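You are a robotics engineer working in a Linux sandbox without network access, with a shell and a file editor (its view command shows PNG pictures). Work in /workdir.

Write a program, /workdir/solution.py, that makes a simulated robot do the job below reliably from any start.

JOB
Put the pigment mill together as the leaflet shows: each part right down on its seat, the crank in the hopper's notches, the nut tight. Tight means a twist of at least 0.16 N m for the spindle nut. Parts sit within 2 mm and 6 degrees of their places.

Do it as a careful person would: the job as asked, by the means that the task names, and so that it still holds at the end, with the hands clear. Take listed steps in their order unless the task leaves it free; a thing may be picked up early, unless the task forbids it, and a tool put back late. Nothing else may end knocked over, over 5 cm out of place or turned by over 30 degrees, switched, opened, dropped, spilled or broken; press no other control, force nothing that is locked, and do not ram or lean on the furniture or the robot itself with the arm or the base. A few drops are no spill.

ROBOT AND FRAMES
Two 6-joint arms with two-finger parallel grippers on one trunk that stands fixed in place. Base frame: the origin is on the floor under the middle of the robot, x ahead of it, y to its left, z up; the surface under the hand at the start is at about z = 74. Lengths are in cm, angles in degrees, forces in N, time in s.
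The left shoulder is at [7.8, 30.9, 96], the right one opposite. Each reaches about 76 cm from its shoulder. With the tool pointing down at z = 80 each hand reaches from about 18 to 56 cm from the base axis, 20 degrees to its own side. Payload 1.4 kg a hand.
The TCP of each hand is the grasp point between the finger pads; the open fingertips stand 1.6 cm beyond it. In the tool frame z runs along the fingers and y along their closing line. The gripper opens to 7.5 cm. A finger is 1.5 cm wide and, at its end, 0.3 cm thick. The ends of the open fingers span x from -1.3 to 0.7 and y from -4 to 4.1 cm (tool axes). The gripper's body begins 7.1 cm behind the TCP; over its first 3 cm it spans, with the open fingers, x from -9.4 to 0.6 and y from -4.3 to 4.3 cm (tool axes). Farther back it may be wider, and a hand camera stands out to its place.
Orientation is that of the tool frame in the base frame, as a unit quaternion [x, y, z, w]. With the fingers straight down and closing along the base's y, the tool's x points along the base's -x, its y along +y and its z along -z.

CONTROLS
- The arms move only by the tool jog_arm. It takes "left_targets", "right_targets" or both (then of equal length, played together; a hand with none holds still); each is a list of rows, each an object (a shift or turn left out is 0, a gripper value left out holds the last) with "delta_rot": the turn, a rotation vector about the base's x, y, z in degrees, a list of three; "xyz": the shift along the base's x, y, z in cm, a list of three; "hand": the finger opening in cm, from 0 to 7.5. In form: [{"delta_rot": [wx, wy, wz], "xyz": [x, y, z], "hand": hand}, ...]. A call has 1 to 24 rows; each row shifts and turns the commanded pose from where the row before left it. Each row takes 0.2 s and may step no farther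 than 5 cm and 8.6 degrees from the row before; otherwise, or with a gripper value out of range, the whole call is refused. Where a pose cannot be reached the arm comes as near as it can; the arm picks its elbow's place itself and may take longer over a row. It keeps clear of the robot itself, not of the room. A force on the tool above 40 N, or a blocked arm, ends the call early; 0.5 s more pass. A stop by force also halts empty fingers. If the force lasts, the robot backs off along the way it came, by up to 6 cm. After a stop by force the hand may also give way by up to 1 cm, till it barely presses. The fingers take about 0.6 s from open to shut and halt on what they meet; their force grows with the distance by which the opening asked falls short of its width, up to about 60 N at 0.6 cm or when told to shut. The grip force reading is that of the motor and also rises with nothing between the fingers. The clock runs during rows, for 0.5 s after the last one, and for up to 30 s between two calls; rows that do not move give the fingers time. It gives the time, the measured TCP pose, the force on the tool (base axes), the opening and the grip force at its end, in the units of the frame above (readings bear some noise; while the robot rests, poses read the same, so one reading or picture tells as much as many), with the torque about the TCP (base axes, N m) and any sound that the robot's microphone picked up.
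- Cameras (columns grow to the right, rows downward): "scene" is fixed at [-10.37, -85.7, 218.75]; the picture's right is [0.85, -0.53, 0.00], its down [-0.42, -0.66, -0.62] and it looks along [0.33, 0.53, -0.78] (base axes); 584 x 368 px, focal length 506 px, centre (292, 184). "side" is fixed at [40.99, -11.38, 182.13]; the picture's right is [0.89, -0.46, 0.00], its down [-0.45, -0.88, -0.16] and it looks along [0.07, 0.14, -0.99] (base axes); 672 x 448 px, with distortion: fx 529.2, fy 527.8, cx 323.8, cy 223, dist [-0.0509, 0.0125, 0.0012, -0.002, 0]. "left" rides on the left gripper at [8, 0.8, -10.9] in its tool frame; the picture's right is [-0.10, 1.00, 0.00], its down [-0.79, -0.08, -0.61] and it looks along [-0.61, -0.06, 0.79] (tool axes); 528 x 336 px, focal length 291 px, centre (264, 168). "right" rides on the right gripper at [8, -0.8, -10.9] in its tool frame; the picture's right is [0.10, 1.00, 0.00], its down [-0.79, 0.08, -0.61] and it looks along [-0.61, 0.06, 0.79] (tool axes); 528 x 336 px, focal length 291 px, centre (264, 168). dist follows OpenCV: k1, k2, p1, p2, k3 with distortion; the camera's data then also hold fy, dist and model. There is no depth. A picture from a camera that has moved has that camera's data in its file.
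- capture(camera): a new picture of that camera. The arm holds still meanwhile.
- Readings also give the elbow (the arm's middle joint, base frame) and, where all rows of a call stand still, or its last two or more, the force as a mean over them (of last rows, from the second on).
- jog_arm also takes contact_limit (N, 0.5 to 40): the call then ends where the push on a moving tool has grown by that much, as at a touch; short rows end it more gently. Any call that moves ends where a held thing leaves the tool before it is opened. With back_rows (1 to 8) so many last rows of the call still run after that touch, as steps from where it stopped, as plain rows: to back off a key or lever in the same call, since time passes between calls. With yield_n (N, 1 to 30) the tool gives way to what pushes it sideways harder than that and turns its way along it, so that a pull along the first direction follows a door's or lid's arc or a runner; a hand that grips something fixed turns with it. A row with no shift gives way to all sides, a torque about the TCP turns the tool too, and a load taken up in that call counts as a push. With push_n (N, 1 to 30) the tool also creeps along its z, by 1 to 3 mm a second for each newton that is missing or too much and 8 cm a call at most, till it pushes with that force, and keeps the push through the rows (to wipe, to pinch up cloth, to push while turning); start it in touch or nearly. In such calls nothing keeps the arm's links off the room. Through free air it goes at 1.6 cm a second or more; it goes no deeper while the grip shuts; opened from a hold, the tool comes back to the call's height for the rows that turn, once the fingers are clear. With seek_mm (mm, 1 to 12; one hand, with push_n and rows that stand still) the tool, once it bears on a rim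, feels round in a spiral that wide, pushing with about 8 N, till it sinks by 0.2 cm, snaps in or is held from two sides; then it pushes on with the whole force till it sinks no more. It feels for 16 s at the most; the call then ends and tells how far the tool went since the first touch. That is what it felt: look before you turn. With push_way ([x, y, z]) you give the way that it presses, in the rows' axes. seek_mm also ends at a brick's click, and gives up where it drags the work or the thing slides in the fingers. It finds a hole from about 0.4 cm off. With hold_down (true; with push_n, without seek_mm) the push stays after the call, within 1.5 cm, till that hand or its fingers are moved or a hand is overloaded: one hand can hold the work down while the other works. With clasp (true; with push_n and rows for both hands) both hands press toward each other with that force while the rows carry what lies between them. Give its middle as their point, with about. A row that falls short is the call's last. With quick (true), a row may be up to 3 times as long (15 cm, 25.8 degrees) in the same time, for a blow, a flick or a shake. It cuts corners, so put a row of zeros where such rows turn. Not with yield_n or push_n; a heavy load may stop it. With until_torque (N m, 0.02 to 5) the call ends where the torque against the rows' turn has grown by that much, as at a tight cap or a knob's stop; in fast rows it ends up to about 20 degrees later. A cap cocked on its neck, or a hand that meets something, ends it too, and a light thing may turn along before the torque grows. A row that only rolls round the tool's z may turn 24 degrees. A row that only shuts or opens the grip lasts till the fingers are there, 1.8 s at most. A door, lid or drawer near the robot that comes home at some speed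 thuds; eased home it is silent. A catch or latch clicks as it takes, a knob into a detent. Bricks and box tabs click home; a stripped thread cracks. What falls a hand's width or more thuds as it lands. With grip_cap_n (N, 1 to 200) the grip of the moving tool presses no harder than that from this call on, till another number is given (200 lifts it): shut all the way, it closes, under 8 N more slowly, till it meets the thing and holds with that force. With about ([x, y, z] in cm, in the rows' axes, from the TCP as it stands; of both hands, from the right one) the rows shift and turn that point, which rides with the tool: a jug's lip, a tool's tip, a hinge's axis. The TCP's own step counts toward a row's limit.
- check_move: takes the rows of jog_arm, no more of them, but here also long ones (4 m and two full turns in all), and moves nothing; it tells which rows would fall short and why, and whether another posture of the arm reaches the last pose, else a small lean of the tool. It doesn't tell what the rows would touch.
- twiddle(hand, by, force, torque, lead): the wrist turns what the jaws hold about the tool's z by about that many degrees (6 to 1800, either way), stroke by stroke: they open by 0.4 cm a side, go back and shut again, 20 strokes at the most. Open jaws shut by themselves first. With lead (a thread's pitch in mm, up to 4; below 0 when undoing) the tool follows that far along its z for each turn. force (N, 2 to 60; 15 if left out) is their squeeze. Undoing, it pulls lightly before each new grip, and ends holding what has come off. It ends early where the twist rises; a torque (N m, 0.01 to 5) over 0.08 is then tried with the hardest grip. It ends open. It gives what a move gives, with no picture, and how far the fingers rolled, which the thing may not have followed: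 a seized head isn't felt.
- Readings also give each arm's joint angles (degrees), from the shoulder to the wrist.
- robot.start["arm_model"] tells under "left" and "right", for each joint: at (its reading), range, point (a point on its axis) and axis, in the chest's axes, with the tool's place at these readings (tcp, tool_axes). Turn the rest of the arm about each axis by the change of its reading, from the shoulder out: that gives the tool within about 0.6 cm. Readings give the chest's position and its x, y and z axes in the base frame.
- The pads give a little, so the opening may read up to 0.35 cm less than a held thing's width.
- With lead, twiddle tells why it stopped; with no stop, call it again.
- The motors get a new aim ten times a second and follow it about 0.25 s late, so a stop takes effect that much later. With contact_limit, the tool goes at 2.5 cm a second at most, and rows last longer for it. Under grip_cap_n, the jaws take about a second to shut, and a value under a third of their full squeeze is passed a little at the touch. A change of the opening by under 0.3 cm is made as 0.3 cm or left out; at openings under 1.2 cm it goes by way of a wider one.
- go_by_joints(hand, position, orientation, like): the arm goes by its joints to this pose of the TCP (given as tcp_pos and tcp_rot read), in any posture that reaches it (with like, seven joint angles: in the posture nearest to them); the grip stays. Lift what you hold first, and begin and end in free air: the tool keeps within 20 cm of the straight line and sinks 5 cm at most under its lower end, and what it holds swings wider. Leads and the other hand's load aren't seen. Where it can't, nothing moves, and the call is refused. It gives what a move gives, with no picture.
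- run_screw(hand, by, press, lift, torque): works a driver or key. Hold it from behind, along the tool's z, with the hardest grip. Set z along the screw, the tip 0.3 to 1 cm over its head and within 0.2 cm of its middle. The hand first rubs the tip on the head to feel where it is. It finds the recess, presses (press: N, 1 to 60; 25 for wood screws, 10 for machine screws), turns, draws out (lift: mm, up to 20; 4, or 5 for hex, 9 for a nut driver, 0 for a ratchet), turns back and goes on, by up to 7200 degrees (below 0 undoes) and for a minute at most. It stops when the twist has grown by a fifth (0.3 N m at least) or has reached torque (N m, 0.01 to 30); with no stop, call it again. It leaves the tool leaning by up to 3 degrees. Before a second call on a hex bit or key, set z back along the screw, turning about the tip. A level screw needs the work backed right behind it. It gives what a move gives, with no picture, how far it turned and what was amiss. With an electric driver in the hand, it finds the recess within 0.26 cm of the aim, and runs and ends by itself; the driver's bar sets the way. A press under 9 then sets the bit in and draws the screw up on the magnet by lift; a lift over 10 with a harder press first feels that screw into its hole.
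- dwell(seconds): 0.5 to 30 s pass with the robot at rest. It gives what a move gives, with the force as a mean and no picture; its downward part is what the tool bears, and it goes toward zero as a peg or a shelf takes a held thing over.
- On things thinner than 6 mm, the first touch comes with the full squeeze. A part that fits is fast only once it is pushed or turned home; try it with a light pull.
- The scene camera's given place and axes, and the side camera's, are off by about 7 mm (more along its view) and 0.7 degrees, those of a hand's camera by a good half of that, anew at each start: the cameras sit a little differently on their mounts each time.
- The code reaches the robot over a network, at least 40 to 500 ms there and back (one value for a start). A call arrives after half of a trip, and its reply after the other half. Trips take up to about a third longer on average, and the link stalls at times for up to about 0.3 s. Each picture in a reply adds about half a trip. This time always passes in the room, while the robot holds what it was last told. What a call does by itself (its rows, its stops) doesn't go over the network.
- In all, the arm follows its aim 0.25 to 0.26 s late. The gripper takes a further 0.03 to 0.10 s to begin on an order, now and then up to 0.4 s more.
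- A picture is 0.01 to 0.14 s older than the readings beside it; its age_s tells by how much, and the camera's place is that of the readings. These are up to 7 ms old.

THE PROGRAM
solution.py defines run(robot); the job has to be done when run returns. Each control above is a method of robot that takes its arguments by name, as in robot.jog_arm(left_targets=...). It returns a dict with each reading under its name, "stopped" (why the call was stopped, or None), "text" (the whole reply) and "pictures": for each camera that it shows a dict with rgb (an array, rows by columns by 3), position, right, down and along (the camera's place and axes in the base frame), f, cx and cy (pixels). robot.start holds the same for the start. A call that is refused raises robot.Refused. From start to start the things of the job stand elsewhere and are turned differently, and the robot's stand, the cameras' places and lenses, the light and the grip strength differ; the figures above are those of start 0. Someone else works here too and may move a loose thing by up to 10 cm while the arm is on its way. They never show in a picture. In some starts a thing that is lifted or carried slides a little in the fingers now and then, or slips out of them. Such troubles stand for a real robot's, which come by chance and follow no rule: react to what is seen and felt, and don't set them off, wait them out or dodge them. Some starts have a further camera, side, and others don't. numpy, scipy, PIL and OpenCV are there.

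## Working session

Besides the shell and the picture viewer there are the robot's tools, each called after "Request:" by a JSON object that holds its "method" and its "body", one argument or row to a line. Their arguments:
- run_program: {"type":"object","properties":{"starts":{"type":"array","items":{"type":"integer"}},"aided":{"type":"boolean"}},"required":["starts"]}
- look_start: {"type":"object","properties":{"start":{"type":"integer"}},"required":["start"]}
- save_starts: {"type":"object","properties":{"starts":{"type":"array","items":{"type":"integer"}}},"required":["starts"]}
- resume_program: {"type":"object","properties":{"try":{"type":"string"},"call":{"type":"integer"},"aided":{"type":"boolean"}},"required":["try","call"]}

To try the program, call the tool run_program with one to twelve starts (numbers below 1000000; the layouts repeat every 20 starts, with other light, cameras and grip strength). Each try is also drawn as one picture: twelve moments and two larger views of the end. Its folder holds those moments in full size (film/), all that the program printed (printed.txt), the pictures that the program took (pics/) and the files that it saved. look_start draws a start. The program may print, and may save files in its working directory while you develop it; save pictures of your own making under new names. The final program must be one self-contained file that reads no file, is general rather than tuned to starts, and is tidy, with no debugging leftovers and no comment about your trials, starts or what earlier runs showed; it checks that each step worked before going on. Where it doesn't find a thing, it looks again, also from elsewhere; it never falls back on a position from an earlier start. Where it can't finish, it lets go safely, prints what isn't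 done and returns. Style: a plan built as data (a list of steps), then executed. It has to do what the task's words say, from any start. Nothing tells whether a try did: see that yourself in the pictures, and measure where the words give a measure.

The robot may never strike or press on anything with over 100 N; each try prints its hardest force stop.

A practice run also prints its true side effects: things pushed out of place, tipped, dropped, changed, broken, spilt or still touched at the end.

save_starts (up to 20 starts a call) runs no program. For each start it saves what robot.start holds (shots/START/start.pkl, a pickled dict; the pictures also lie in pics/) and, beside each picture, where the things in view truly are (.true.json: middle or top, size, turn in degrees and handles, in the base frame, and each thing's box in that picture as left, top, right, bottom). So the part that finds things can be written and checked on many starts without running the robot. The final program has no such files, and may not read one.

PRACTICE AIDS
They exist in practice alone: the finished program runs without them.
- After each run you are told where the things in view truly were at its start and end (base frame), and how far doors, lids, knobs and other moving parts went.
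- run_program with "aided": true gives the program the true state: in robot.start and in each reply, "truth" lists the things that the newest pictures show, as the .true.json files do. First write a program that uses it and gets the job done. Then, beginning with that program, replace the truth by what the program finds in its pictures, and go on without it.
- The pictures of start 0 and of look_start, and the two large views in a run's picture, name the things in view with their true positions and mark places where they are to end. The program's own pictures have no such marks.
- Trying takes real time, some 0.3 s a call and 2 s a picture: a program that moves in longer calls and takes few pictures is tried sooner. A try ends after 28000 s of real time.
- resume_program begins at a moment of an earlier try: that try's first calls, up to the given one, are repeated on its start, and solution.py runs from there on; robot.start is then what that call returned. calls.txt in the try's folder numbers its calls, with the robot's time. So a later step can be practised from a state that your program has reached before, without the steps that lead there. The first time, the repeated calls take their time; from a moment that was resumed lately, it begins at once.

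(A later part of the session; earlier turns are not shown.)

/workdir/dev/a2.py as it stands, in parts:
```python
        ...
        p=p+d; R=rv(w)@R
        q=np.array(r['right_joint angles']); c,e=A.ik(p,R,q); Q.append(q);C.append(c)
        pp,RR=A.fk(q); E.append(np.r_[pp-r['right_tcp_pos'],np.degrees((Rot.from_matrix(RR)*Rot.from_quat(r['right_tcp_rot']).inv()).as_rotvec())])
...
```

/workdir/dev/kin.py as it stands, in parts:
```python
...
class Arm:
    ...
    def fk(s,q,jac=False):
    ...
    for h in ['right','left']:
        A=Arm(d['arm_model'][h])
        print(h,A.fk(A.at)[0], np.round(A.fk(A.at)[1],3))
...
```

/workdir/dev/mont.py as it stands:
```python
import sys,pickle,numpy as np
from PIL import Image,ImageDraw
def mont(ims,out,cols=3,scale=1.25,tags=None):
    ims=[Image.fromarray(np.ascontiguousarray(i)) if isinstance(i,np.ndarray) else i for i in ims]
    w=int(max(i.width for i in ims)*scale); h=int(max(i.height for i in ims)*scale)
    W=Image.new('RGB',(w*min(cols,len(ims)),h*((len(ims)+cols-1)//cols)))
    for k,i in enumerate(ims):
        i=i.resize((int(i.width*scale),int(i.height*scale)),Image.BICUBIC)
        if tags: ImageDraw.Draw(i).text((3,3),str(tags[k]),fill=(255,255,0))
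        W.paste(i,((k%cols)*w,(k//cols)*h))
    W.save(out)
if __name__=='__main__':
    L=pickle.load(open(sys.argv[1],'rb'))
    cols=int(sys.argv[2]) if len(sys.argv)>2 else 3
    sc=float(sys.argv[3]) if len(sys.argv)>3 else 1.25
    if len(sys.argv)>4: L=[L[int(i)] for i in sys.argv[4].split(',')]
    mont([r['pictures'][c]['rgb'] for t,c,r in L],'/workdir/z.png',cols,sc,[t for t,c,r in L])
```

View /workdir/z.png

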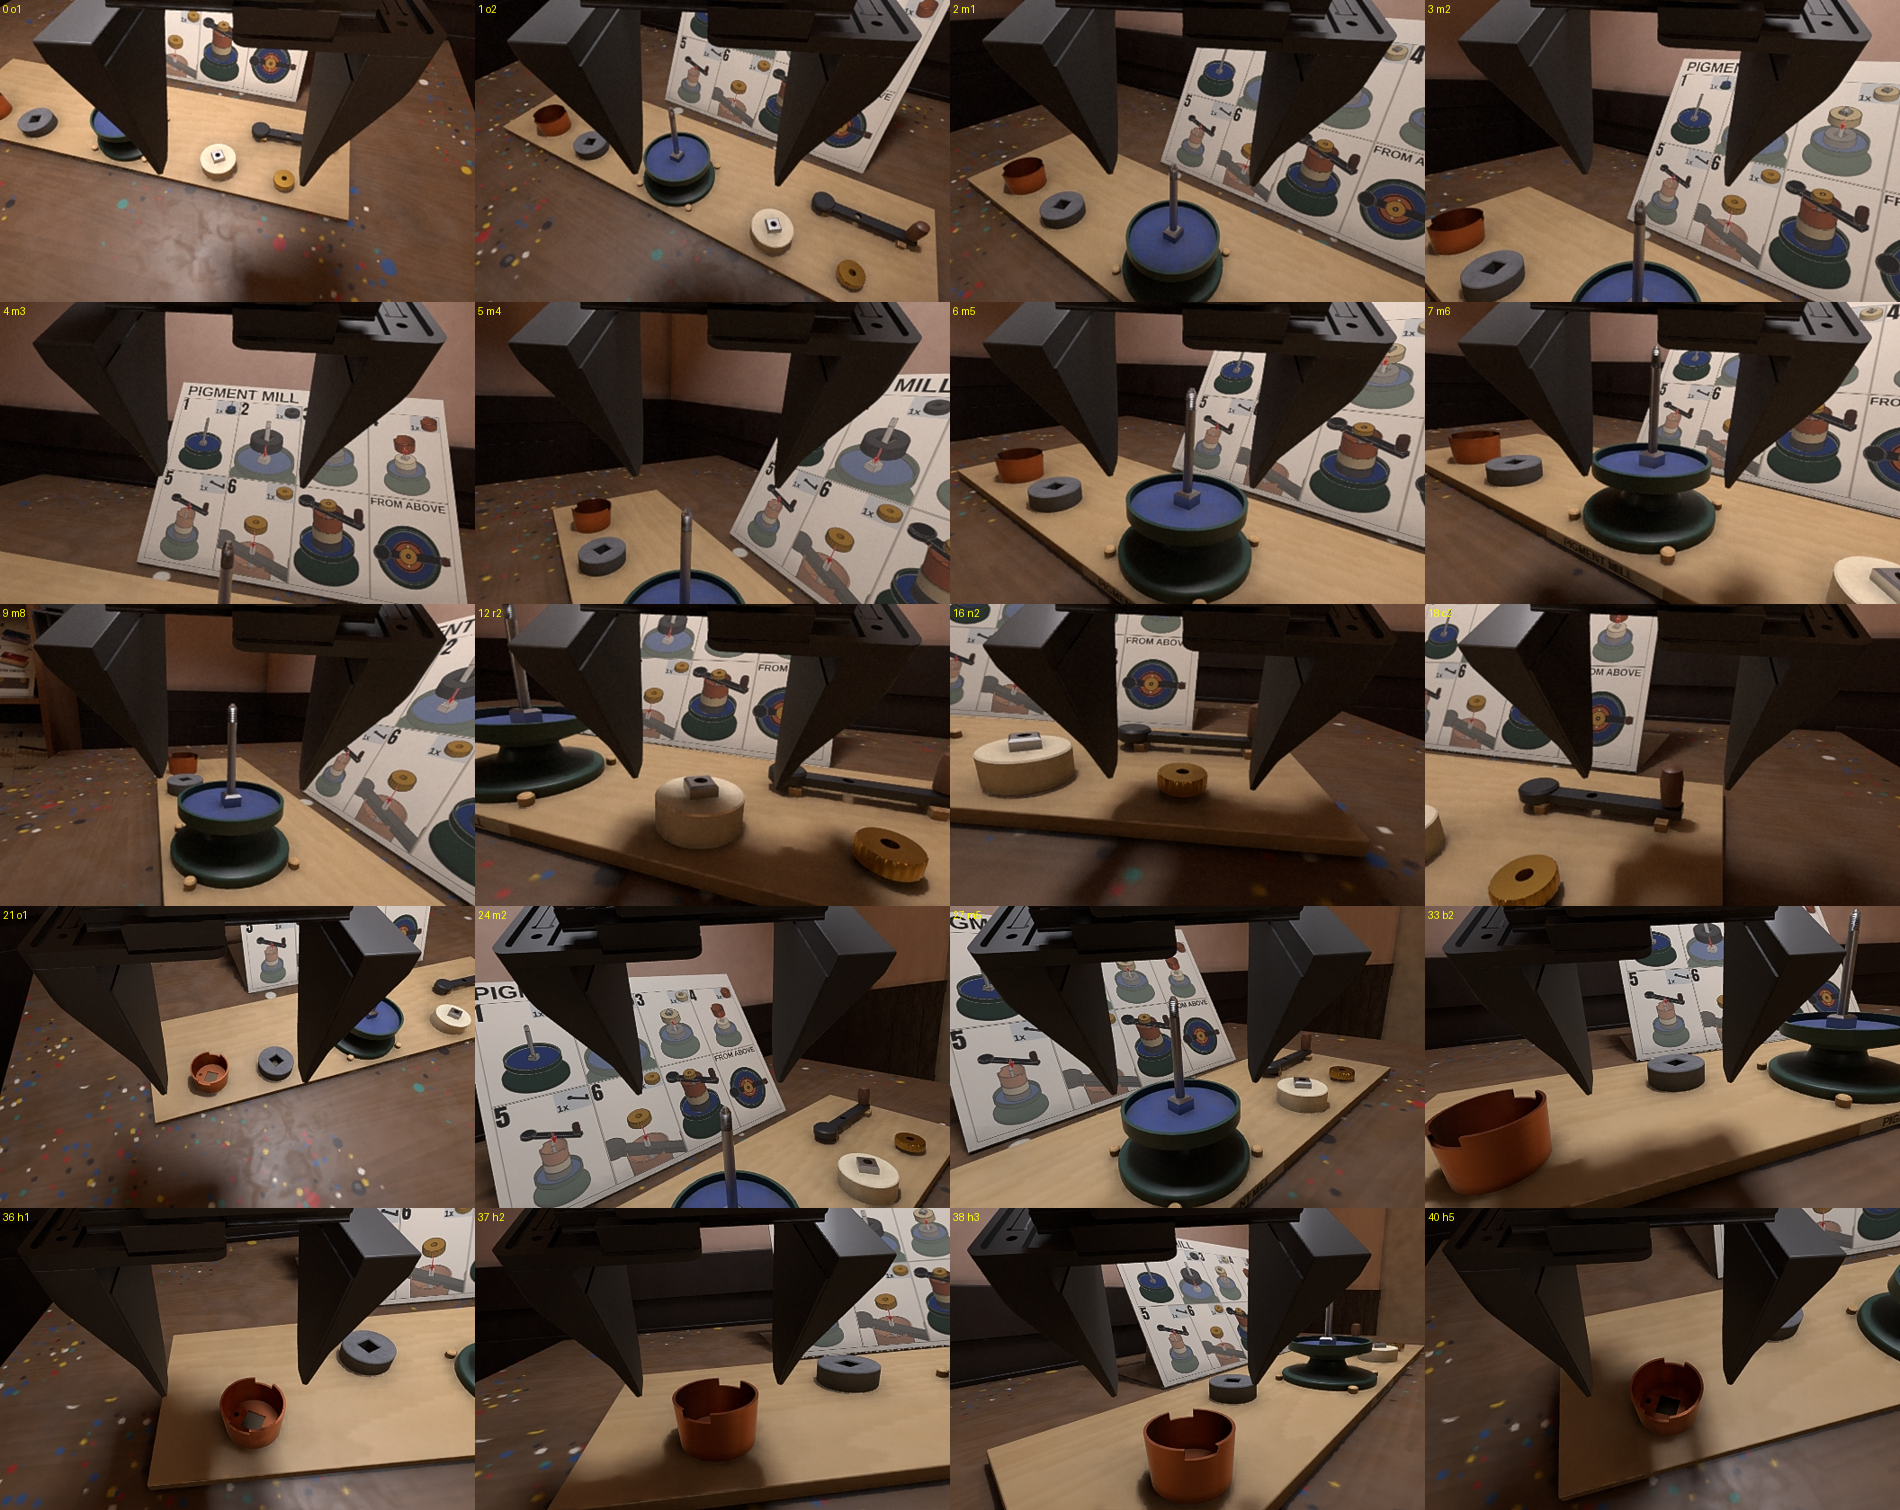

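```bash
cd /workdir/dev; cat > vis0.py <<'EOF'
import numpy as np, cv2, math
from scipy.spatial.transform import Rotation
from scipy.ndimage import gaussian_filter1d

def turn(v): return cv2.Rodrigues(np.radians(np.asarray(v,float)))[0]
def turn_of(R): return np.degrees(Rotation.from_matrix(R).as_rotvec())
def pose(p=(0,0,0),R=None):
    T=np.eye(4); T[:3,3]=p
    if R is not None: T[:3,:3]=R
    return T
def twist(x): return pose(x[:3],turn(x[3:6]))
def inv(T): return pose(-T[:3,:3].T@T[:3,3],T[:3,:3].T)
def apply(T,P): return P@T[:3,:3].T+T[:3,3]
def upright(x,y,z,yaw): return pose((x,y,z),turn((0,0,yaw)))

def cone(r0,z0,r1,z1,x=0.):
    def inside(P,m):
        r=r0+(r1-r0)*(P[...,2]-z0)/(z1-z0)-m
        return (P[...,2]>z0+m)&(P[...,2]<z1-m)&((P[...,0]-x)**2+P[...,1]**2<r*r)
    return inside
def block(hx,hy,z0,z1,x=0.,yaw=0.):
    c,s=math.cos(math.radians(yaw)),math.sin(math.radians(yaw))
    def inside(P,m):
        return (P[...,2]>z0+m)&(P[...,2]<z1-m)&(abs(c*P[...,0]+s*P[...,1]-x)<hx-m)&(abs(c*P[...,1]-s*P[...,0])<hy-m)
    return inside
def ring(r,z,n,x=0.,a0=0,a1=360):
    a=np.radians(a0+(a1-a0)*(np.arange(n)+.5)/n)
    return np.c_[x+r*np.cos(a),r*np.sin(a),np.full(n,z),-np.sin(a),np.cos(a),np.zeros(n)]
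def line(p,q,n):
    p,q=np.array(p,float),np.array(q,float)
    return np.c_[p+np.outer((np.arange(n)+.8)/(n+.6),q-p),np.tile((q-p)/np.linalg.norm(q-p),(n,1))]
def corners(h,yaw=0):
    a=np.radians(yaw+45+90*np.arange(5)); return h*2**.5*np.c_[np.cos(a),np.sin(a)]
def square(h,z,n,yaw=0):
    c=corners(h,yaw); return np.vstack([line([*c[i],z],[*c[i+1],z],n) for i in range(4)])
def posts(h,z0,z1,n,yaw=0):
    return np.vstack([line([*c,z0],[*c,z1],n) for c in corners(h,yaw)[:4]])

class Shape:
    def __init__(s,solids,holes,edges,flanks):
        s.solids,s.holes,s.flanks=solids,holes,flanks
        s.ids=np.concatenate([np.full(len(e),i) for i,e in enumerate(edges)]+[np.full(2*f[5],100+i) for i,f in enumerate(flanks)])
        s.edges=np.vstack(edges)
    def inside(s,P,m=.04):
        a=np.any([f(P,m) for f in s.solids],0)
        for f in s.holes: a&=~f(P,-m)
        return a
    def outline(s,eye):
        out=[s.edges]
        for r0,z0,r1,z1,x,n in s.flanks:
            d=math.hypot(eye[0]-x,eye[1]); b=math.atan2(eye[1],eye[0]-x)
            a=math.acos(np.clip((r0+(r1-r0)*(eye[2]-z0)/(z1-z0))/d,-1,1))
            for t in (b+a,b-a):
                c,sn=math.cos(t),math.sin(t)
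                out.append(line((x+r0*c,r0*sn,z0),(x+r1*c,r1*sn,z1),n))
        return np.vstack(out)
STEPS=np.r_[np.arange(.15,3,.1),np.arange(3,16,.2)]
def hidden(P,eye,shape):
    d=eye-P; d/=np.linalg.norm(d,axis=1)[:,None]
    return shape.inside(P[:,None]+d[:,None]*STEPS[:,None]).any(1)

class View:
    def __init__(s,pic):
        s.rgb=pic['rgb'].astype(np.float32); s.f=pic['f']; s.c=np.array([pic['cx'],pic['cy']])-.5
        R=np.array([pic['right'],pic['down'],pic['along']]).T; u,_,v=np.linalg.svd(R)
        s.read=pose(pic['position'],u@v); s.h,s.w=s.rgb.shape[:2]; s.mask=None
    def pix(s,P): return s.c+s.f*P[...,:2]/np.maximum(P[...,2:],.5)
    def sample(s,uv,img=None):
        uv=uv.astype(np.float32)
        return cv2.remap(s.rgb if img is None else img,uv[...,0],uv[...,1],cv2.INTER_LINEAR,borderMode=cv2.BORDER_REPLICATE)
    def marks(s,T,E):
        P=apply(T,E[:,:3]); uv=s.pix(P); t=s.pix(P+.01*E[:,3:]@T[:3,:3].T)-uv
        t/=np.linalg.norm(t,axis=1)[:,None]+1e-12
        return uv,np.c_[-t[:,1],t[:,0]]
    def free(s,uv):
        ok=(uv[:,0]>3)&(uv[:,1]>3)&(uv[:,0]<s.w-4)&(uv[:,1]<s.h-4)
        if s.mask is not None:
            ok[ok]=~s.mask[uv[ok,1].astype(int),uv[ok,0].astype(int)]
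        return ok
    def edges(s,uv,n,reach):
        o=np.arange(-2*reach-2,2*reach+2.01,.5); t=np.c_[n[:,1],-n[:,0]]
        base=uv[:,None]+o[:,None]*n[:,None]
        prof=sum(s.sample(base+k*t[:,None]) for k in(-1.3,0,1.3))/3
        g=np.linalg.norm(gaussian_filter1d(prof,1.3,axis=1,order=1),axis=2)*2
        lum=gaussian_filter1d(prof.mean(2),3,axis=1)
        st=g/(lum+30); st=st/(st+.08)
        peak=np.zeros(g.shape,bool); peak[:,2:-2]=(g[:,2:-2]>=g[:,1:-3])&(g[:,2:-2]>g[:,3:-1])
        sc=peak*st**2*np.exp(-.5*(o/reach)**2)
        k=sc.argmax(1).clip(1,len(o)-2); i=np.arange(len(k))
        a,b,c=g[i,k-1],g[i,k],g[i,k+1]
        off=o[k]+.25*np.clip((a-c)/np.minimum(a-2*b+c,-1e-6),-1,1)
        return off,np.clip((st[i,k]-.2)/.35,0,1)*(sc[i,k]>0)
    def oriented(s,blur):
        g=cv2.GaussianBlur(s.rgb,(0,0),.8); lum=cv2.GaussianBlur(g.mean(2),(0,0),1.5)+30
        gx,gy=cv2.Sobel(g,-1,1,0)/8,cv2.Sobel(g,-1,0,1)/8
        xx,xy,yy=(gx*gx).sum(2),(gx*gy).sum(2),(gy*gy).sum(2)
        st=np.sqrt(xx+yy)/lum; st=st/(st+.06); ang=.5*np.arctan2(2*xy,xx-yy)
        return np.array([cv2.GaussianBlur(st**2*np.cos(ang-k*np.pi/12)**12,(0,0),blur) for k in range(12)],np.float32)
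EOF
cat > shapes0.py <<'EOF'
from vis0 import *
D=dict(foot_r=5.8,foot_h=.7,dish_r=4.9,dish_ri=4.6,dish_z0=4.5,dish_z=5.6,floor=5.0,boss=.7,boss_z=6.0,boss_yaw=0.,sp_r=.39,sp_z=13.7,tip_r=.2,tip_z=14.1,
 bed_r=2.8,bed_h=2.,bed_sq=.8,bed_yaw=0.,run_r=2.8,run_h=2.3,run_sq=.85,run_z=3.,run_hole=.45,run_yaw=0.,
 hop_r0=2.45,hop_r=2.8,hop_ri=2.6,hop_h=3.4,hop_n=.9,hop_nz=2.8,hop_f=.4,hop_sq=.95,hop_yaw=0.,hop_sqyaw=0.,
 nut_r=1.6,nut_h=1.5,nut_hole=.42,
 bar_w=.8,bar_h=.7,bar_x=8.,cw_x=-4.2,cw_r=1.6,cw_h=1.2,knob_x=7.2,knob_r0=.7,knob_r=.8,knob_h=3.8,cr_hole=.45,cr_off=-1.1,
 board_l=37.,board_w=10.,cw_z0=0.)
def shapes(D):
    d=type('D',(),D); S={}
    S['mill base']=Shape([cone(d.foot_r,0,d.foot_r,d.foot_h),cone(d.foot_r-.3,d.foot_h,2,2.3),cone(2,2.2,2,3.4),cone(2,3.2,d.dish_r,d.dish_z0),cone(d.dish_r,d.dish_z0,d.dish_r,d.floor),
        (lambda o,i:lambda P,m:o(P,m)&~i(P,-m))(cone(d.dish_r,d.dish_z0,d.dish_r,d.dish_z),cone(d.dish_ri,d.floor,d.dish_ri,9)),
        block(d.boss,d.boss,d.floor-.1,d.boss_z,yaw=d.boss_yaw),cone(d.sp_r,d.floor,d.sp_r,d.sp_z)],[],
        [ring(d.foot_r,0,60),ring(d.dish_r,d.dish_z,60),ring(d.dish_ri,d.dish_z,60),ring(d.dish_ri,d.floor,60),ring(d.dish_r,d.dish_z0,60),
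         square(d.boss,d.floor,4,d.boss_yaw),square(d.boss,d.boss_z,4,d.boss_yaw),posts(d.boss,d.floor,d.boss_z,3,d.boss_yaw),ring(d.tip_r,d.tip_z,8)],
        [(d.sp_r,d.boss_z,d.sp_r,d.sp_z-.3,0,20),(d.dish_r,d.dish_z0,d.dish_r,d.dish_z,0,3),(d.foot_r,0,d.foot_r,d.foot_h,0,2)])
    S['bedstone']=Shape([cone(d.bed_r,0,d.bed_r,d.bed_h)],[block(d.bed_sq,d.bed_sq,-1,9,yaw=d.bed_yaw)],
        [ring(d.bed_r,0,48),ring(d.bed_r,d.bed_h,48),square(d.bed_sq,d.bed_h,5,d.bed_yaw)],[(d.bed_r,0,d.bed_r,d.bed_h,0,6)])
    S['runner stone']=Shape([cone(d.run_r,0,d.run_r,d.run_h),block(d.run_sq,d.run_sq,1,d.run_z,yaw=d.run_yaw)],[cone(d.run_hole,-1,d.run_hole,9)],
        [ring(d.run_r,0,48),ring(d.run_r,d.run_h,48),square(d.run_sq,d.run_h,5,d.run_yaw),square(d.run_sq,d.run_z,5,d.run_yaw),posts(d.run_sq,d.run_h,d.run_z,2,d.run_yaw),ring(d.run_hole,d.run_z,10)],
        [(d.run_r,0,d.run_r,d.run_h,0,6)])
    a=math.degrees(math.asin(d.hop_n/d.hop_r)); ai=math.degrees(math.asin(d.hop_n/d.hop_ri)); y=d.hop_yaw
    rn=d.hop_r0+(d.hop_r-d.hop_r0)*d.hop_nz/d.hop_h; w=d.hop_r-d.hop_ri; Rz=turn((0,0,y))
    S['copper hopper']=Shape([cone(d.hop_r0,0,d.hop_r,d.hop_h)],[cone(d.hop_r0-w,d.hop_f,d.hop_ri,d.hop_h+.01),block(9,d.hop_n,d.hop_nz,9,yaw=y),block(d.hop_sq,d.hop_sq,-1,2,yaw=d.hop_sqyaw)],
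        [ring(d.hop_r0,0,48),np.vstack([ring(d.hop_r,d.hop_h,20,0,y+k+a,y+k+180-a) for k in(0,180)]),np.vstack([ring(d.hop_ri,d.hop_h,20,0,y+k+ai,y+k+180-ai) for k in(0,180)]),
         np.vstack([ring(rn,d.hop_nz,5,0,y+k-a,y+k+a) for k in(0,180)]),
         np.vstack([line(Rz@(i*math.sqrt((rn-w/2)**2-d.hop_n**2),j*d.hop_n,d.hop_nz),Rz@(i*math.sqrt((d.hop_r-w/2)**2-d.hop_n**2),j*d.hop_n,d.hop_h),3) for i in(1,-1) for j in (1,-1)]),
         square(d.hop_sq,d.hop_f,5,d.hop_sqyaw)],[(d.hop_r0,0,d.hop_r,d.hop_h,0,10)])
    S['spindle nut']=Shape([cone(d.nut_r,0,d.nut_r,d.nut_h)],[cone(d.nut_hole,-1,d.nut_hole,9)],
        [ring(d.nut_r,0,32),ring(d.nut_r,d.nut_h,32),ring(d.nut_hole,d.nut_h,10)],[(d.nut_r,0,d.nut_r,d.nut_h,0,4)])
    x0=d.cw_x+1.4
    S['crank']=Shape([block((d.bar_x-d.cw_x)/2,d.bar_w,0,d.bar_h,x=(d.bar_x+d.cw_x)/2),cone(d.cw_r,d.cw_z0,d.cw_r,d.cw_h,d.cw_x),cone(d.knob_r0,d.bar_h-.1,d.knob_r,d.knob_h,d.knob_x)],[cone(d.cr_hole,-1,d.cr_hole,9)],
        [np.vstack([line((x0,j*d.bar_w,0),(d.bar_x,j*d.bar_w,0),20) for j in(1,-1)]),np.vstack([line((x0,j*d.bar_w,d.bar_h),(d.bar_x,j*d.bar_w,d.bar_h),20) for j in(1,-1)]),
         np.vstack([line((d.bar_x,-d.bar_w,z),(d.bar_x,d.bar_w,z),3) for z in(0,d.bar_h)]+[line((d.bar_x,j*d.bar_w,0),(d.bar_x,j*d.bar_w,d.bar_h),2) for j in(1,-1)]),
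         ring(d.cw_r,d.cw_z0,28,d.cw_x),ring(d.cw_r,d.cw_h,28,d.cw_x),ring(d.cr_hole,d.bar_h,10),ring(d.knob_r,d.knob_h,14,d.knob_x),ring(d.knob_r0,d.bar_h,14,d.knob_x)],
        [(d.cw_r,d.cw_z0,d.cw_r,d.cw_h,d.cw_x,3),(d.knob_r0,d.bar_h,d.knob_r,d.knob_h,d.knob_x,8)])
    L,W=d.board_l,d.board_w
    S['kit board']=Shape([block(L,W,-1.3,0)],[],[line((-L,W,0),(L,W,0),40),line((-L,-W,0),(L,-W,0),40),line((L,-W,0),(L,W,0),14),line((-L,-W,0),(-L,W,0),14)],[])
    return S
EOF
cat > cal0.py <<'EOF'
import sys,pickle
from shapes0 import *
from mont import mont
from scipy.optimize import least_squares
TRUE={'bedstone':(52,15,75.3,-70),'runner stone':(52,-18.5,75.3,-55),'copper hopper':(52.8,25.5,75.3,-30),'crank':(59.8,-29,76.1,-90),'spindle nut':(51.4,-29,75.3,-90),'mill base':(54.4,-2,75.3,-90),'kit board':(57.8,-2,75.3,-90)}
def places(D):
    P={k:upright(*v) for k,v in TRUE.items()}
    P['crank']=P['crank']@pose((D['cr_off'],0,0))
    for k in P:
        P[k]=pose([D.get(k+a,0) for a in ('_x','_y','_z')])@P[k]
    return P
def finger_mask(v,hand):
    m=np.zeros((v.h,v.w),np.uint8)
    for poly in ([(184,122),(202,122),(190,270),(270,270),(270,305),(335,305),(325,135),(352,135),(400,215),(480,280),(480,336),(30,336),(30,275),(130,195)],) if hand=='right' else ([(344,118),(362,118),(410,190),(510,275),(510,336),(50,336),(50,280),(135,215),(188,132),(212,132),(212,305),(285,305),(285,270),(350,265)],):
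        cv2.fillPoly(m,[np.array(poly)],1)
    return cv2.dilate(m,np.ones((13,13)))>0
def visible(v,C,S,P):
    out={}
    for k in S:
        T=inv(C)@P[k]; eye=inv(T)[:3,3]; E=S[k].outline(eye)
        ok=(apply(T,E[:,:3])[:,2]>4)&v.free(v.pix(apply(T,E[:,:3])))
        for j in S:
            if ok.any() and (j==k or j!='kit board'):
                Tj=inv(P[j])@P[k]; ok[ok]=~hidden(apply(Tj,E[ok,:3]),apply(Tj,eye),S[j])
        if ok.sum()>3: out[k]=ok
    return out
def collect(v,C,S,P,vis):
    E=[]
    for k,ok in vis.items():
        e=S[k].outline(apply(inv(P[k]),C[:3,3]))[ok]; E.append(np.c_[apply(P[k],e[:,:3]),e[:,3:]@P[k][:3,:3].T])
    return np.vstack(E)
def fitcam(v,C,S,P,sched):
    for it,reach in enumerate(sched):
        if it%3==0: vis=visible(v,C,S,P)
        E=collect(v,C,S,P,vis); uv,n=v.marks(inv(C),E); off,w=v.edges(uv,n,reach); tg=uv+n*off[:,None]
        def res(x): return np.r_[np.sqrt(w)*((v.pix(apply(inv(C@twist(x)),E[:,:3]))-tg)*n).sum(1),x*[1,1,1,.5,.5,.5]]
        r=least_squares(res,np.zeros(6),loss='cauchy',f_scale=reach/2.5,max_nfev=8); C=C@twist(r.x)
    return C,(w*(abs(off)<1)).mean()
def coarse(v,C,S,P):
    O=v.oriented(2.5); vis=visible(v,C,S,P); E=collect(v,C,S,P,vis); best=[]
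    for roll in (-4,-2,0,2,4):
      for a in np.arange(-7,7.1,.6):
        Ts=[inv(C@twist([0,0,0,a,b,roll])) for b in np.arange(-7,7.1,.6)]
        uv,n=v.marks(Ts[len(Ts)//2],E); k=np.round(np.arctan2(n[:,1],n[:,0])*12/np.pi).astype(int)%12
        for b,T in zip(np.arange(-7,7.1,.6),Ts):
            uv=v.pix(apply(T,E[:,:3])).round().astype(int)
            best.append((O[k,uv[:,1].clip(0,v.h-1),uv[:,0].clip(0,v.w-1)].mean(),a,b,roll))
    s,a,b,roll=max(best); return C@twist([0,0,0,a,b,roll])
def draw(v,C,S,P,sc=3,gamma=.7):
    im=cv2.resize((255*(v.rgb/255)**gamma).astype(np.uint8),None,fx=sc,fy=sc,interpolation=cv2.INTER_CUBIC)
    E=collect(v,C,S,P,visible(v,C,S,P)); uv,n=v.marks(inv(C),E)
    for p in uv: cv2.circle(im,tuple(np.round(((p+.5)*sc-.5)*16).astype(int)),18,(0,255,0),-1,cv2.LINE_AA,4)
    return im
def load(path):
    st,L=pickle.load(open(path,'rb')); V=[]
    for t,c,r in L:
        v=View(r['pictures'][c]); v.mask=finger_mask(v,c); v.hand=c; v.r={k:x for k,x in r.items() if k!='pictures'}; v.tag=t; V.append(v)
    return st,V
if __name__=='__main__':
    st,V=load(sys.argv[1]); S=shapes(D); P=places(D); out=[]
    for i,v in enumerate(V):
        C,q=fitcam(v,coarse(v,v.read,S,P),S,P,[6,6,4,4,3,3,2,2,1.5]); out.append(C)
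        print(i,v.tag,round(q,2),(C[:3,3]-v.read[:3,3]).round(2),turn_of(C[:3,:3]@v.read[:3,:3].T).round(1))
    pickle.dump(out,open(sys.argv[2],'wb'))
EOF
time python3 cal0.py ../runs/006_start1/log.pkl cams1.pkl
```

```text
0 o1 0.8 [0.2  0.59 0.68] [ 0.6  2.9 -4.3]
1 o2 0.77 [-0.11  0.37  0.67] [-0.3  3.7 -4.2]
2 m1 0.82 [-0.05 -0.12  0.24] [-0.1  4.4 -3.4]
3 m2 0.8 [-0.32 -0.26 -0.32] [ 0.4  4.7 -2.7]
4 m3 0.88 [-0.37 -0.23 -0.38] [ 1.1  2.7 -2.1]
5 m4 0.84 [-0.75 -0.16 -0.21] [ 0.4  5.1 -2.9]
6 m5 0.74 [-0.51 -0.43  0.08] [-0.   4.7 -2.5]
7 m6 0.62 [-0.7  -0.28 -0.04] [ 0.2  4.6 -3.1]
8 m7 0.69 [-0.17  0.13  0.44] [-0.1  4.1 -3.5]
9 m8 0.75 [-1.01 -0.36  0.2 ] [-0.   6.  -3.1]
10 m9 0.73 [-0.43 -0.02  0.58] [-0.1  4.8 -3.9]
11 r1 0.64 [-0.03  0.37  0.68] [ 1.1  4.2 -3.9]
12 r2 0.59 [-0.47  0.09  0.09] [ 2.6  4.7 -2.4]
13 r3 0.72 [-0.91  0.17  0.03] [ 1.9  5.5 -2.8]
14 r4 0.6 [0.23 0.   0.23] [ 2.6  3.2 -2.4]
15 n1 0.7 [0.31 0.75 0.49] [ 2.   3.1 -4.8]
16 n2 0.73 [-0.37  0.87  0.32] [ 3.3  4.7 -3.7]
17 c1 0.7 [-0.33  0.14 -0.1 ] [ 3.5  1.9 -2.2]
18 c2 0.35 [0.03 0.31 0.37] [ 3.1  4.  -1.5]
19 c3 0.6 [-0.82  0.49 -0.01] [ 3.   4.6 -3.2]
20 c4 0.64 [-0.39 -0.77  0.81] [ 4.6  2.4 -0.1]
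21 o1 0.73 [ 0.53 -0.01 -0.42] [-1.1  0.2 -3.4]
22 o2 0.78 [ 0.72 -0.38  0.04] [ 0.1  1.1 -3.2]
23 m1 0.78 [ 1.06 -0.22 -0.24] [ 1.   0.6 -3.6]
24 m2 0.71 [ 0.82 -0.31 -0.07] [ 2.2 -0.2 -3.5]
25 m3 0.78 [ 0.42  0.15 -0.17] [ 2.7 -0.  -3. ]
26 m4 0.74 [ 0.67 -0.65  0.16] [ 1.8 -1.8 -3.1]
27 m5 0.66 [ 0.91 -0.18  0.28] [ 2.4  0.2 -3.8]
28 m6 0.66 [ 0.5  -0.07  0.43] [ 2.6  0.6 -3.1]
29 m7 0.69 [ 1.06 -0.23  0.02] [ 1.2  0.3 -3.2]
30 m8 0.68 [ 0.57 -0.79  0.38] [ 1.3 -1.9 -2.5]
31 m9 0.71 [ 0.78 -0.44  0.33] [ 1.1  0.7 -3.1]
32 b1 0.62 [ 0.66  0.17 -0.07] [ 0.1  0.9 -3.4]
33 b2 0.61 [ 0.48  0.24 -0.08] [ 1.   1.  -3.5]
34 b3 0.62 [ 0.66 -0.21  0.3 ] [ 1.7 -1.  -2.8]
35 b4 0.61 [0.49 0.69 0.1 ] [ 0.6  1.3 -3.4]
36 h1 0.68 [ 0.56  0.22 -0.46] [-0.2 -0.1 -2.9]
37 h2 0.64 [ 0.72  0.35 -0.2 ] [ 0.8  0.8 -3.3]
38 h3 0.6 [ 0.76 -0.24  0.15] [ 1.6 -1.3 -2.8]
39 h4 0.58 [ 0.57  0.66 -0.08] [ 0.5  1.5 -3. ]
40 h5 0.65 [ 0.62  0.46 -0.66] [-1.4 -0.1 -3.5]
real	0m17.082s
user	0m16.648s
sys	0m0.469s
```

```bash
cd /workdir/dev; cat > cal1.py <<'EOF'
from cal0 import *
import json,os
def bundle(V,Cs,D,free,sched):
    for reach in sched:
        S=shapes(D);P=places(D); obs=[]
        Sd=[];
        for k in free:
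            D2=dict(D); h=.3 if 'yaw' in k else .01; D2[k]=D2.get(k,0)+h; Sd.append((shapes(D2),places(D2),h))
        H=np.zeros((len(free),)*2); g=np.zeros(len(free)); keep=[]; allr=[]
        for v,C in zip(V,Cs):
            vis=visible(v,C,S,P); E=collect(v,C,S,P,vis); uv,n=v.marks(inv(C),E); off,w=v.edges(uv,n,reach)
            w=w/(1+(off/(reach/3))**2); allr.append(off[w>.2])
            Jc=np.array([((v.pix(apply(inv(C@twist(np.eye(6)[i]*.01)),E[:,:3]))-uv)*n).sum(1)/.01 for i in range(6)]).T
            Jd=np.array([((v.pix(apply(inv(C),collect(v,C,S2,P2,vis)[:,:3]))-uv)*n).sum(1)/h for S2,P2,h in Sd]).T
            A=Jc.T@(Jc*w[:,None])+np.eye(6)*.5; B=Jc.T@(Jd*w[:,None]); a=Jc.T@(w*off)
            H+=Jd.T@(Jd*w[:,None])-B.T@np.linalg.solve(A,B); g+=Jd.T@(w*off)-B.T@np.linalg.solve(A,a); keep.append((A,B,a))
        dx=np.linalg.solve(H+np.diag([.01 if 'yaw' in k else 20 for k in free]),g)
        for k,d in zip(free,dx): D[k]=D.get(k,0)+d
        for i,(A,B,a) in enumerate(keep): Cs[i]=Cs[i]@twist(np.linalg.solve(A,a-B@dx))
        print(reach,np.median(abs(np.concatenate(allr))).round(3),end='; ',flush=True)
    print(); print({k:round(float(D[k]),3) for k in free})
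if __name__=='__main__':
    st,V=load('../runs/006_start1/log.pkl'); Cs=pickle.load(open('cams1.pkl','rb'))
    if os.path.exists('dims.json'): D.update(json.load(open('dims.json')))
    free=[k for k in D if k not in('foot_h','sp_z','board_l','board_w') and not k.endswith(('e_x','e_y','r_x','r_y','t_x','t_y','k_y','k_z'))]+['bar_x']
    free=list(dict.fromkeys(free))
    bundle(V,Cs,D,free,eval(sys.argv[1]))
    json.dump(D,open('dims.json','w')); pickle.dump(Cs,open('cams1.pkl','wb'))
EOF
cat > show.py <<'EOF'
from cal0 import *
import json
D.update(json.load(open('dims.json')))
st,V=load('../runs/006_start1/log.pkl'); Cs=pickle.load(open('cams1.pkl','rb')); S=shapes(D);P=places(D)
ims=[]
for i,k,z,h in eval(sys.argv[1]):
    v=V[i]; im=draw(v,Cs[i],S,P,sc=4); c=v.pix(apply(inv(Cs[i])@P[k],np.array(z if isinstance(z,tuple) else (0,0,z),float)))*4
    ims.append(cv2.resize(cv2.getRectSubPix(im,(8*h,8*h),tuple(c)),(560,560),interpolation=cv2.INTER_AREA)[::-1,::-1])
mont(ims,'../z.png',3,1)
EOF
time python3 cal1.py "[6,6,5,5,4,4,3,3,2,2]"; python3 show.py "[(6,'mill base',5,90),(12,'runner stone',1.5,60),(34,'bedstone',1,60),(38,'copper hopper',2,60),(40,'copper hopper',2,55),(16,'spindle nut',1,40),(18,'crank',(1,0,1),105),(3,'mill base',13,30),(17,'crank',(1,0,1),100)]"
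```

```text
6 0.628; 6 0.422; 5 0.386; 5 0.374; 4 0.355; 4 0.326; 3 0.306; 3 0.294; 2 0.265; 2 0.253; 
{'foot_r': 5.766, 'dish_r': 4.973, 'dish_ri': 4.991, 'dish_z0': 4.144, 'dish_z': 5.331, 'floor': 4.384, 'boss': 0.789, 'boss_z': 5.555, 'boss_yaw': 0.09, 'sp_r': 0.383, 'tip_r': 0.268, 'tip_z': 13.699, 'bed_r': 2.783, 'bed_h': 1.871, 'bed_sq': 0.801, 'bed_yaw': -0.085, 'run_r': 2.795, 'run_h': 2.096, 'run_sq': 0.86, 'run_z': 2.945, 'run_hole': 0.395, 'run_yaw': -0.085, 'hop_r0': 2.677, 'hop_r': 2.761, 'hop_ri': 2.728, 'hop_h': 3.39, 'hop_n': 0.861, 'hop_nz': 2.804, 'hop_f': 0.148, 'hop_sq': 0.91, 'hop_yaw': -0.416, 'hop_sqyaw': -0.948, 'nut_r': 1.53, 'nut_h': 1.46, 'nut_hole': 0.396, 'bar_w': 0.739, 'bar_h': 0.769, 'cw_x': -3.716, 'cw_r': 1.586, 'cw_h': 0.993, 'knob_x': 7.592, 'knob_r0': 0.803, 'knob_r': 0.794, 'knob_h': 3.802, 'cr_hole': 0.87, 'cr_off': -1.576, 'cw_z0': 0.18, 'bar_x': 8.443}
real	0m16.422s
user	0m31.629s
sys	0m0.379s
```

View /workdir/z.png

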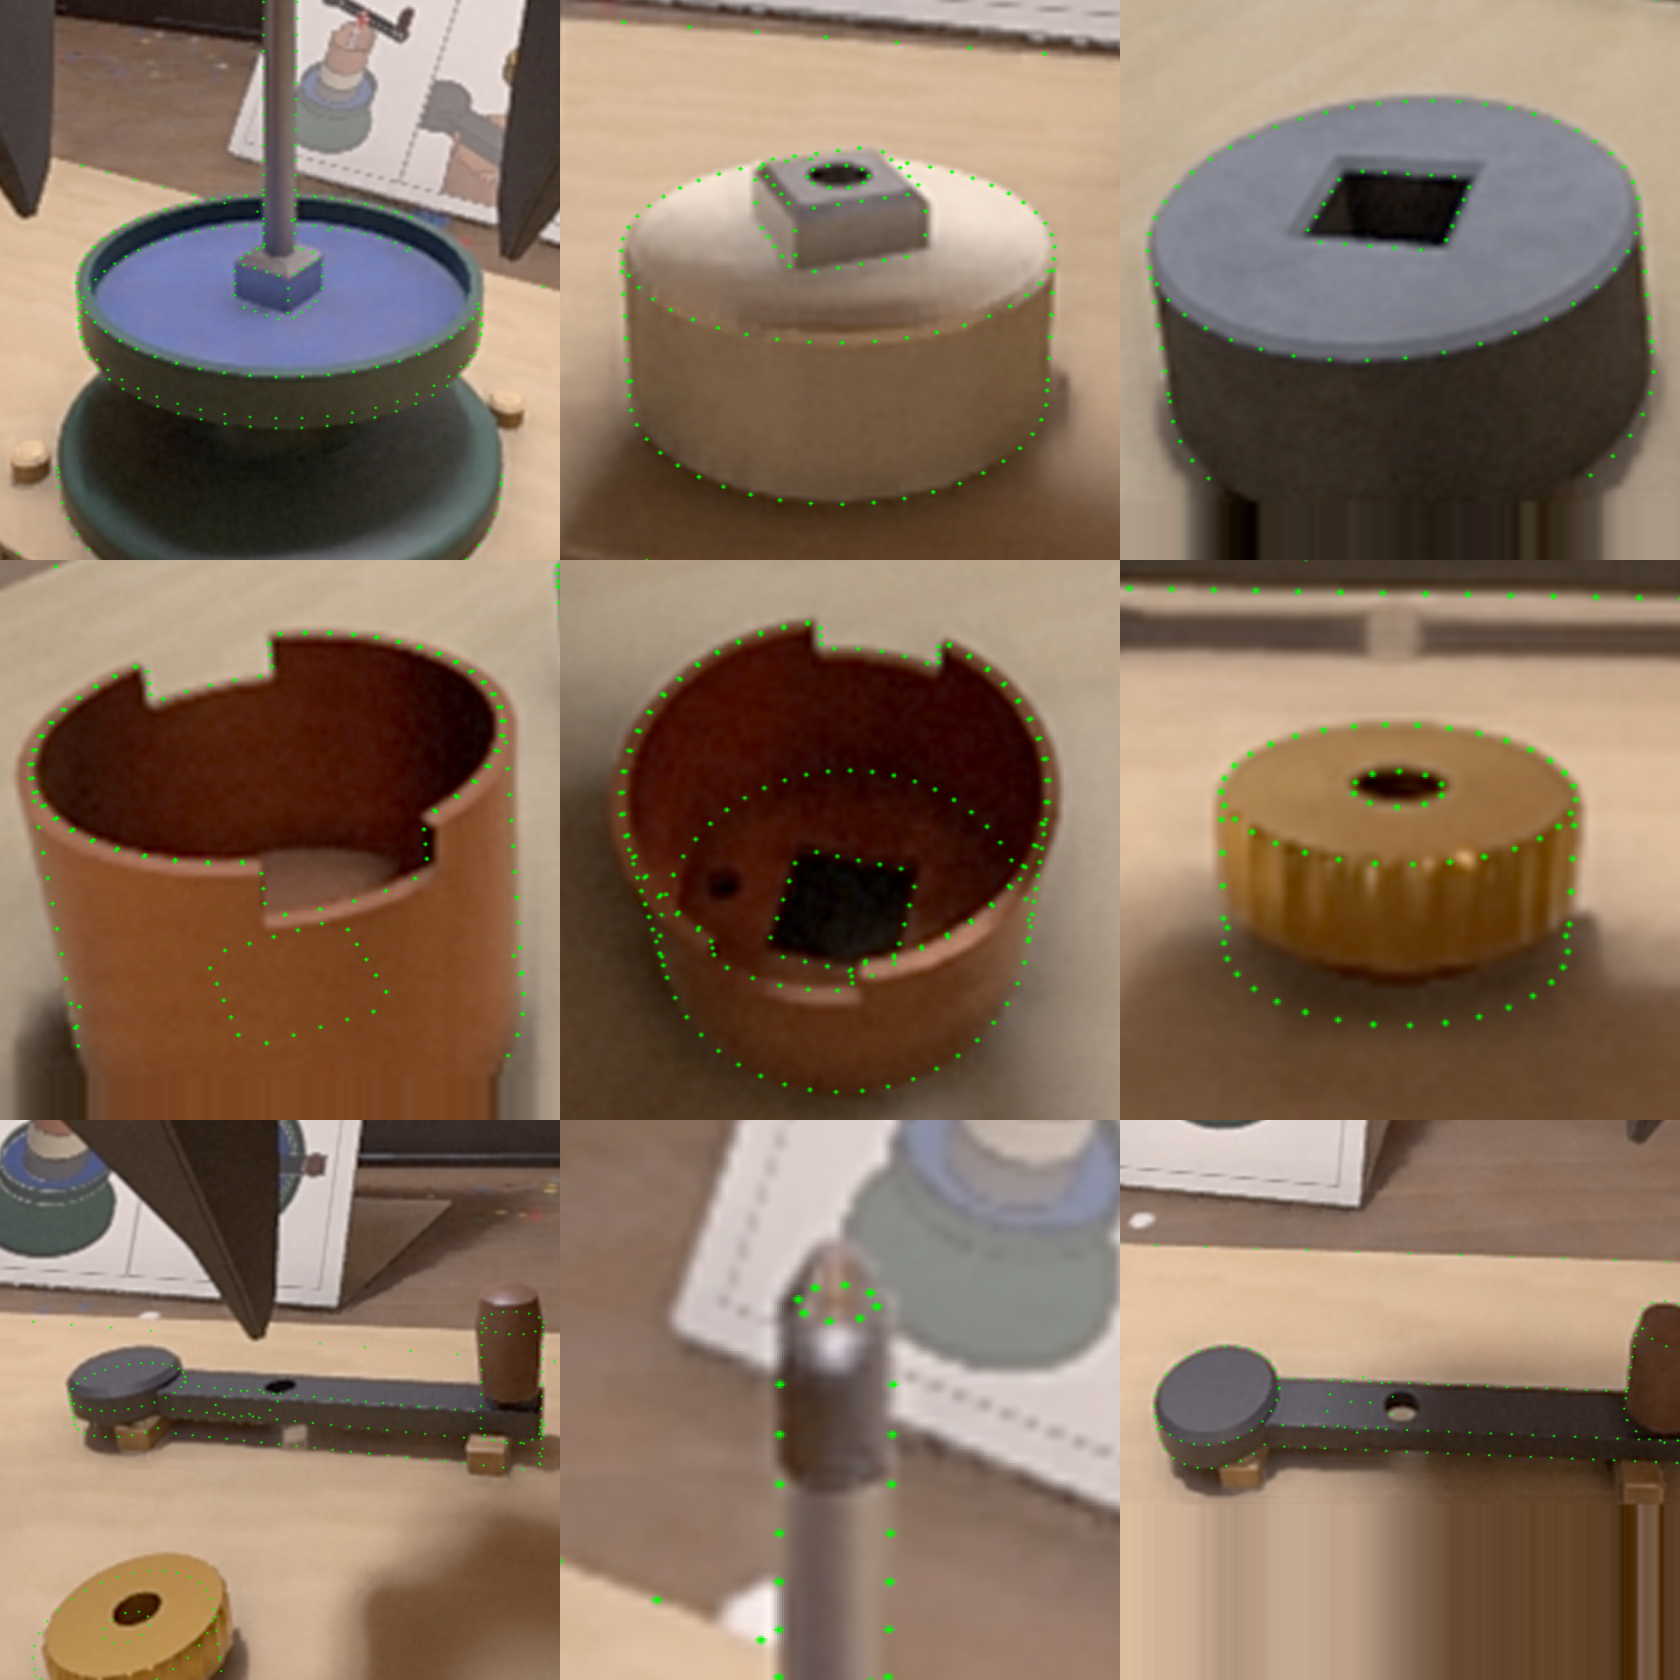

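```bash
cd /workdir/dev; cat > kcal.py <<'EOF'
from cal0 import *
from kin import Arm
import json
def info(v,C,S,P):
    E=collect(v,C,S,P,visible(v,C,S,P)); uv,n=v.marks(inv(C),E); off,w=v.edges(uv,n,1.5); w=w/(1+(off/.5)**2)
    Jc=np.array([((v.pix(apply(inv(C@twist(np.eye(6)[i]*.01)),E[:,:3]))-uv)*n).sum(1)/.01 for i in range(6)]).T
    return Jc.T@(Jc*w[:,None])/1.5**2
def log(T): return np.r_[T[:3,3],turn_of(T[:3,:3])]
def FK(A,q): p,R=A.fk(q); return pose(p,R)
def grav(A,q):
    p,R,J,P=A.fk(q,True)
    ms=[(1.2,(P[1]+P[2])/2,1),(1.2,(P[2]+P[3])/2,2),(.5,P[3],2),(.4,P[4],3),(.4,P[5],4),(.7,p+R@np.array([-3,0,-10.]),5)]
    t=np.zeros(6)
    for m,c,k in ms:
        for i in range(k+1): t[i]+=np.cross(c-P[i],[0,0,-9.8*m])@J[3:,i]/100
    return t
def study(st,V,Cs,S,P):
  for hand in('right','left'):
    A=Arm(st['arm_model'][hand]); dat=[]; prev=A.at
    for v,C in zip(V,Cs):
        if v.hand!=hand: continue
        q=np.array(v.r[hand+'_joint angles']); sg=np.sign(q-prev)[A.idx]; prev=q
        I=info(v,C,S,P); L=np.linalg.cholesky(np.linalg.inv(np.linalg.inv(I+np.eye(6)*.01)+np.diag([.03]*3+[.1]*3)**2)).T
        dat.append((q,inv(FK(A,q))@v.read,C,L,grav(A,q),sg,v))
    for name,use in (('offs+mount',[1,0,0,0]),('+sag',[1,1,0,0]),('+backlash',[1,1,1,0]),('+gain',[1,1,1,1])):
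        def errs(x):
            out=[]
            for q,M,C,L,g,sg,v in dat:
                qq=q.copy(); qq[A.idx]+=x[6:12]+use[1]*x[12:18]*g+use[2]*x[18:24]*np.tanh(g/.05)*np.array([0,0,0,0,1,1])+use[2]*x[24:30]*sg+use[3]*x[30:36]*(q-A.at)[A.idx]/57
                out.append(log(inv(C)@FK(A,qq)@M@twist(x[:6])))
            return np.array(out)
        def res(x): return np.r_[np.concatenate([d[3]@e for d,e in zip(dat,errs(x))]),x/np.r_[[.4]*3,[.4]*3,[3]*6,[2]*6,[1]*12,[1]*6]]
        r=least_squares(res,np.zeros(36),loss='soft_l1'); e=errs(r.x); x=r.x.round(2)
        print(hand,name,'cost',round(r.cost,1),'med',np.median(abs(e),0).round(2))
        print('    mount',x[:6],'off',x[6:12],*(['sag',x[12:18]] if use[1] else []),*(['gl',x[22:24],'bl',x[24:30]] if use[2] else []),*(['gain',x[30:36]] if use[3] else []))
if __name__=='__main__':
    np.set_printoptions(suppress=True,linewidth=200)
    D.update(json.load(open('dims.json')))
    st,V=load('../runs/006_start1/log.pkl'); Cs=pickle.load(open('cams1.pkl','rb')); S=shapes(D);P=places(D)
    study(st,V,Cs,S,P)
EOF
time python3 kcal.py
```

```text
right offs+mount cost 315.9 med [0.17 0.11 0.15 0.4  0.23 0.19]
    mount [ 0.23  0.05  0.05 -0.06  0.38  0.28] off [-1.08  1.32 -1.34  3.05 -0.58  3.16]
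right +sag cost 282.6 med [0.21 0.11 0.13 0.28 0.21 0.21]
    mount [ 0.16 -0.14  0.15  0.02  0.29  0.21] off [-0.97  3.03 -3.1   2.31 -0.68  3.25] sag [ 0.   -0.17  0.26  1.23  0.72  0.3 ]
right +backlash cost 213.7 med [0.12 0.1  0.07 0.09 0.27 0.21]
    mount [ 0.29 -0.01 -0.04  0.11  0.45  0.32] off [-1.17  4.11 -4.34  2.31 -0.64  3.17] sag [ 0.   -0.24  0.45  0.65 -0.44  0.05] gl [0.28 0.25] bl [-0.21  0.01  0.07 -0.26  0.1  -0.28]
right +gain cost 178.5 med [0.06 0.1  0.05 0.08 0.18 0.28]
    mount [ 0.32 -0.14 -0.18  1.04  0.52  0.36] off [-0.23  1.82 -4.32  1.79 -0.66  3.59] sag [ 0.    0.02  0.46  0.96 -1.79  0.09] gl [0.27 0.52] bl [-0.08  0.07  0.07 -0.25  0.   -0.3 ] gain [-1.01 -1.81  0.85  0.5   0.72 -0.64]
left offs+mount cost 151.3 med [0.07 0.1  0.06 0.34 0.18 0.12]
    mount [-0.51 -0.04  0.76  0.76 -0.06  0.04] off [-0.32 -0.37  0.74 -0.89 -1.1  -3.69]
left +sag cost 129.9 med [0.05 0.08 0.05 0.21 0.15 0.11]
    mount [-0.5  -0.25  0.93  0.74  0.04  0.13] off [-0.34 -0.87  0.18 -1.12 -1.25 -3.7 ] sag [0.   0.01 0.07 0.87 1.25 0.35]
left +backlash cost 106.0 med [0.05 0.1  0.06 0.13 0.16 0.16]
    mount [-0.46 -0.21  0.92  0.89  0.13  0.19] off [-0.33 -1.55  1.39 -1.08 -1.44 -3.7 ] sag [ 0.    0.07 -0.09  0.57  1.24  0.19] gl [-0.01  2.54] bl [-0.03 -0.06  0.1  -0.04  0.02 -0.09]
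left +gain cost 97.5 med [0.06 0.09 0.06 0.15 0.17 0.14]
    mount [-0.51 -0.21  0.96  0.64  0.14  0.25] off [-0.69 -2.59  3.62 -1.13 -1.48 -3.86] sag [-0.    0.23 -0.45  1.1   1.37  0.18] gl [-0.03  1.84] bl [-0.06 -0.09  0.07 -0.03  0.07 -0.11] gain [ 0.33 -1.74 -0.39  0.14 -0.36  0.24]
real	0m18.603s
user	0m18.566s
sys	0m0.201s
```

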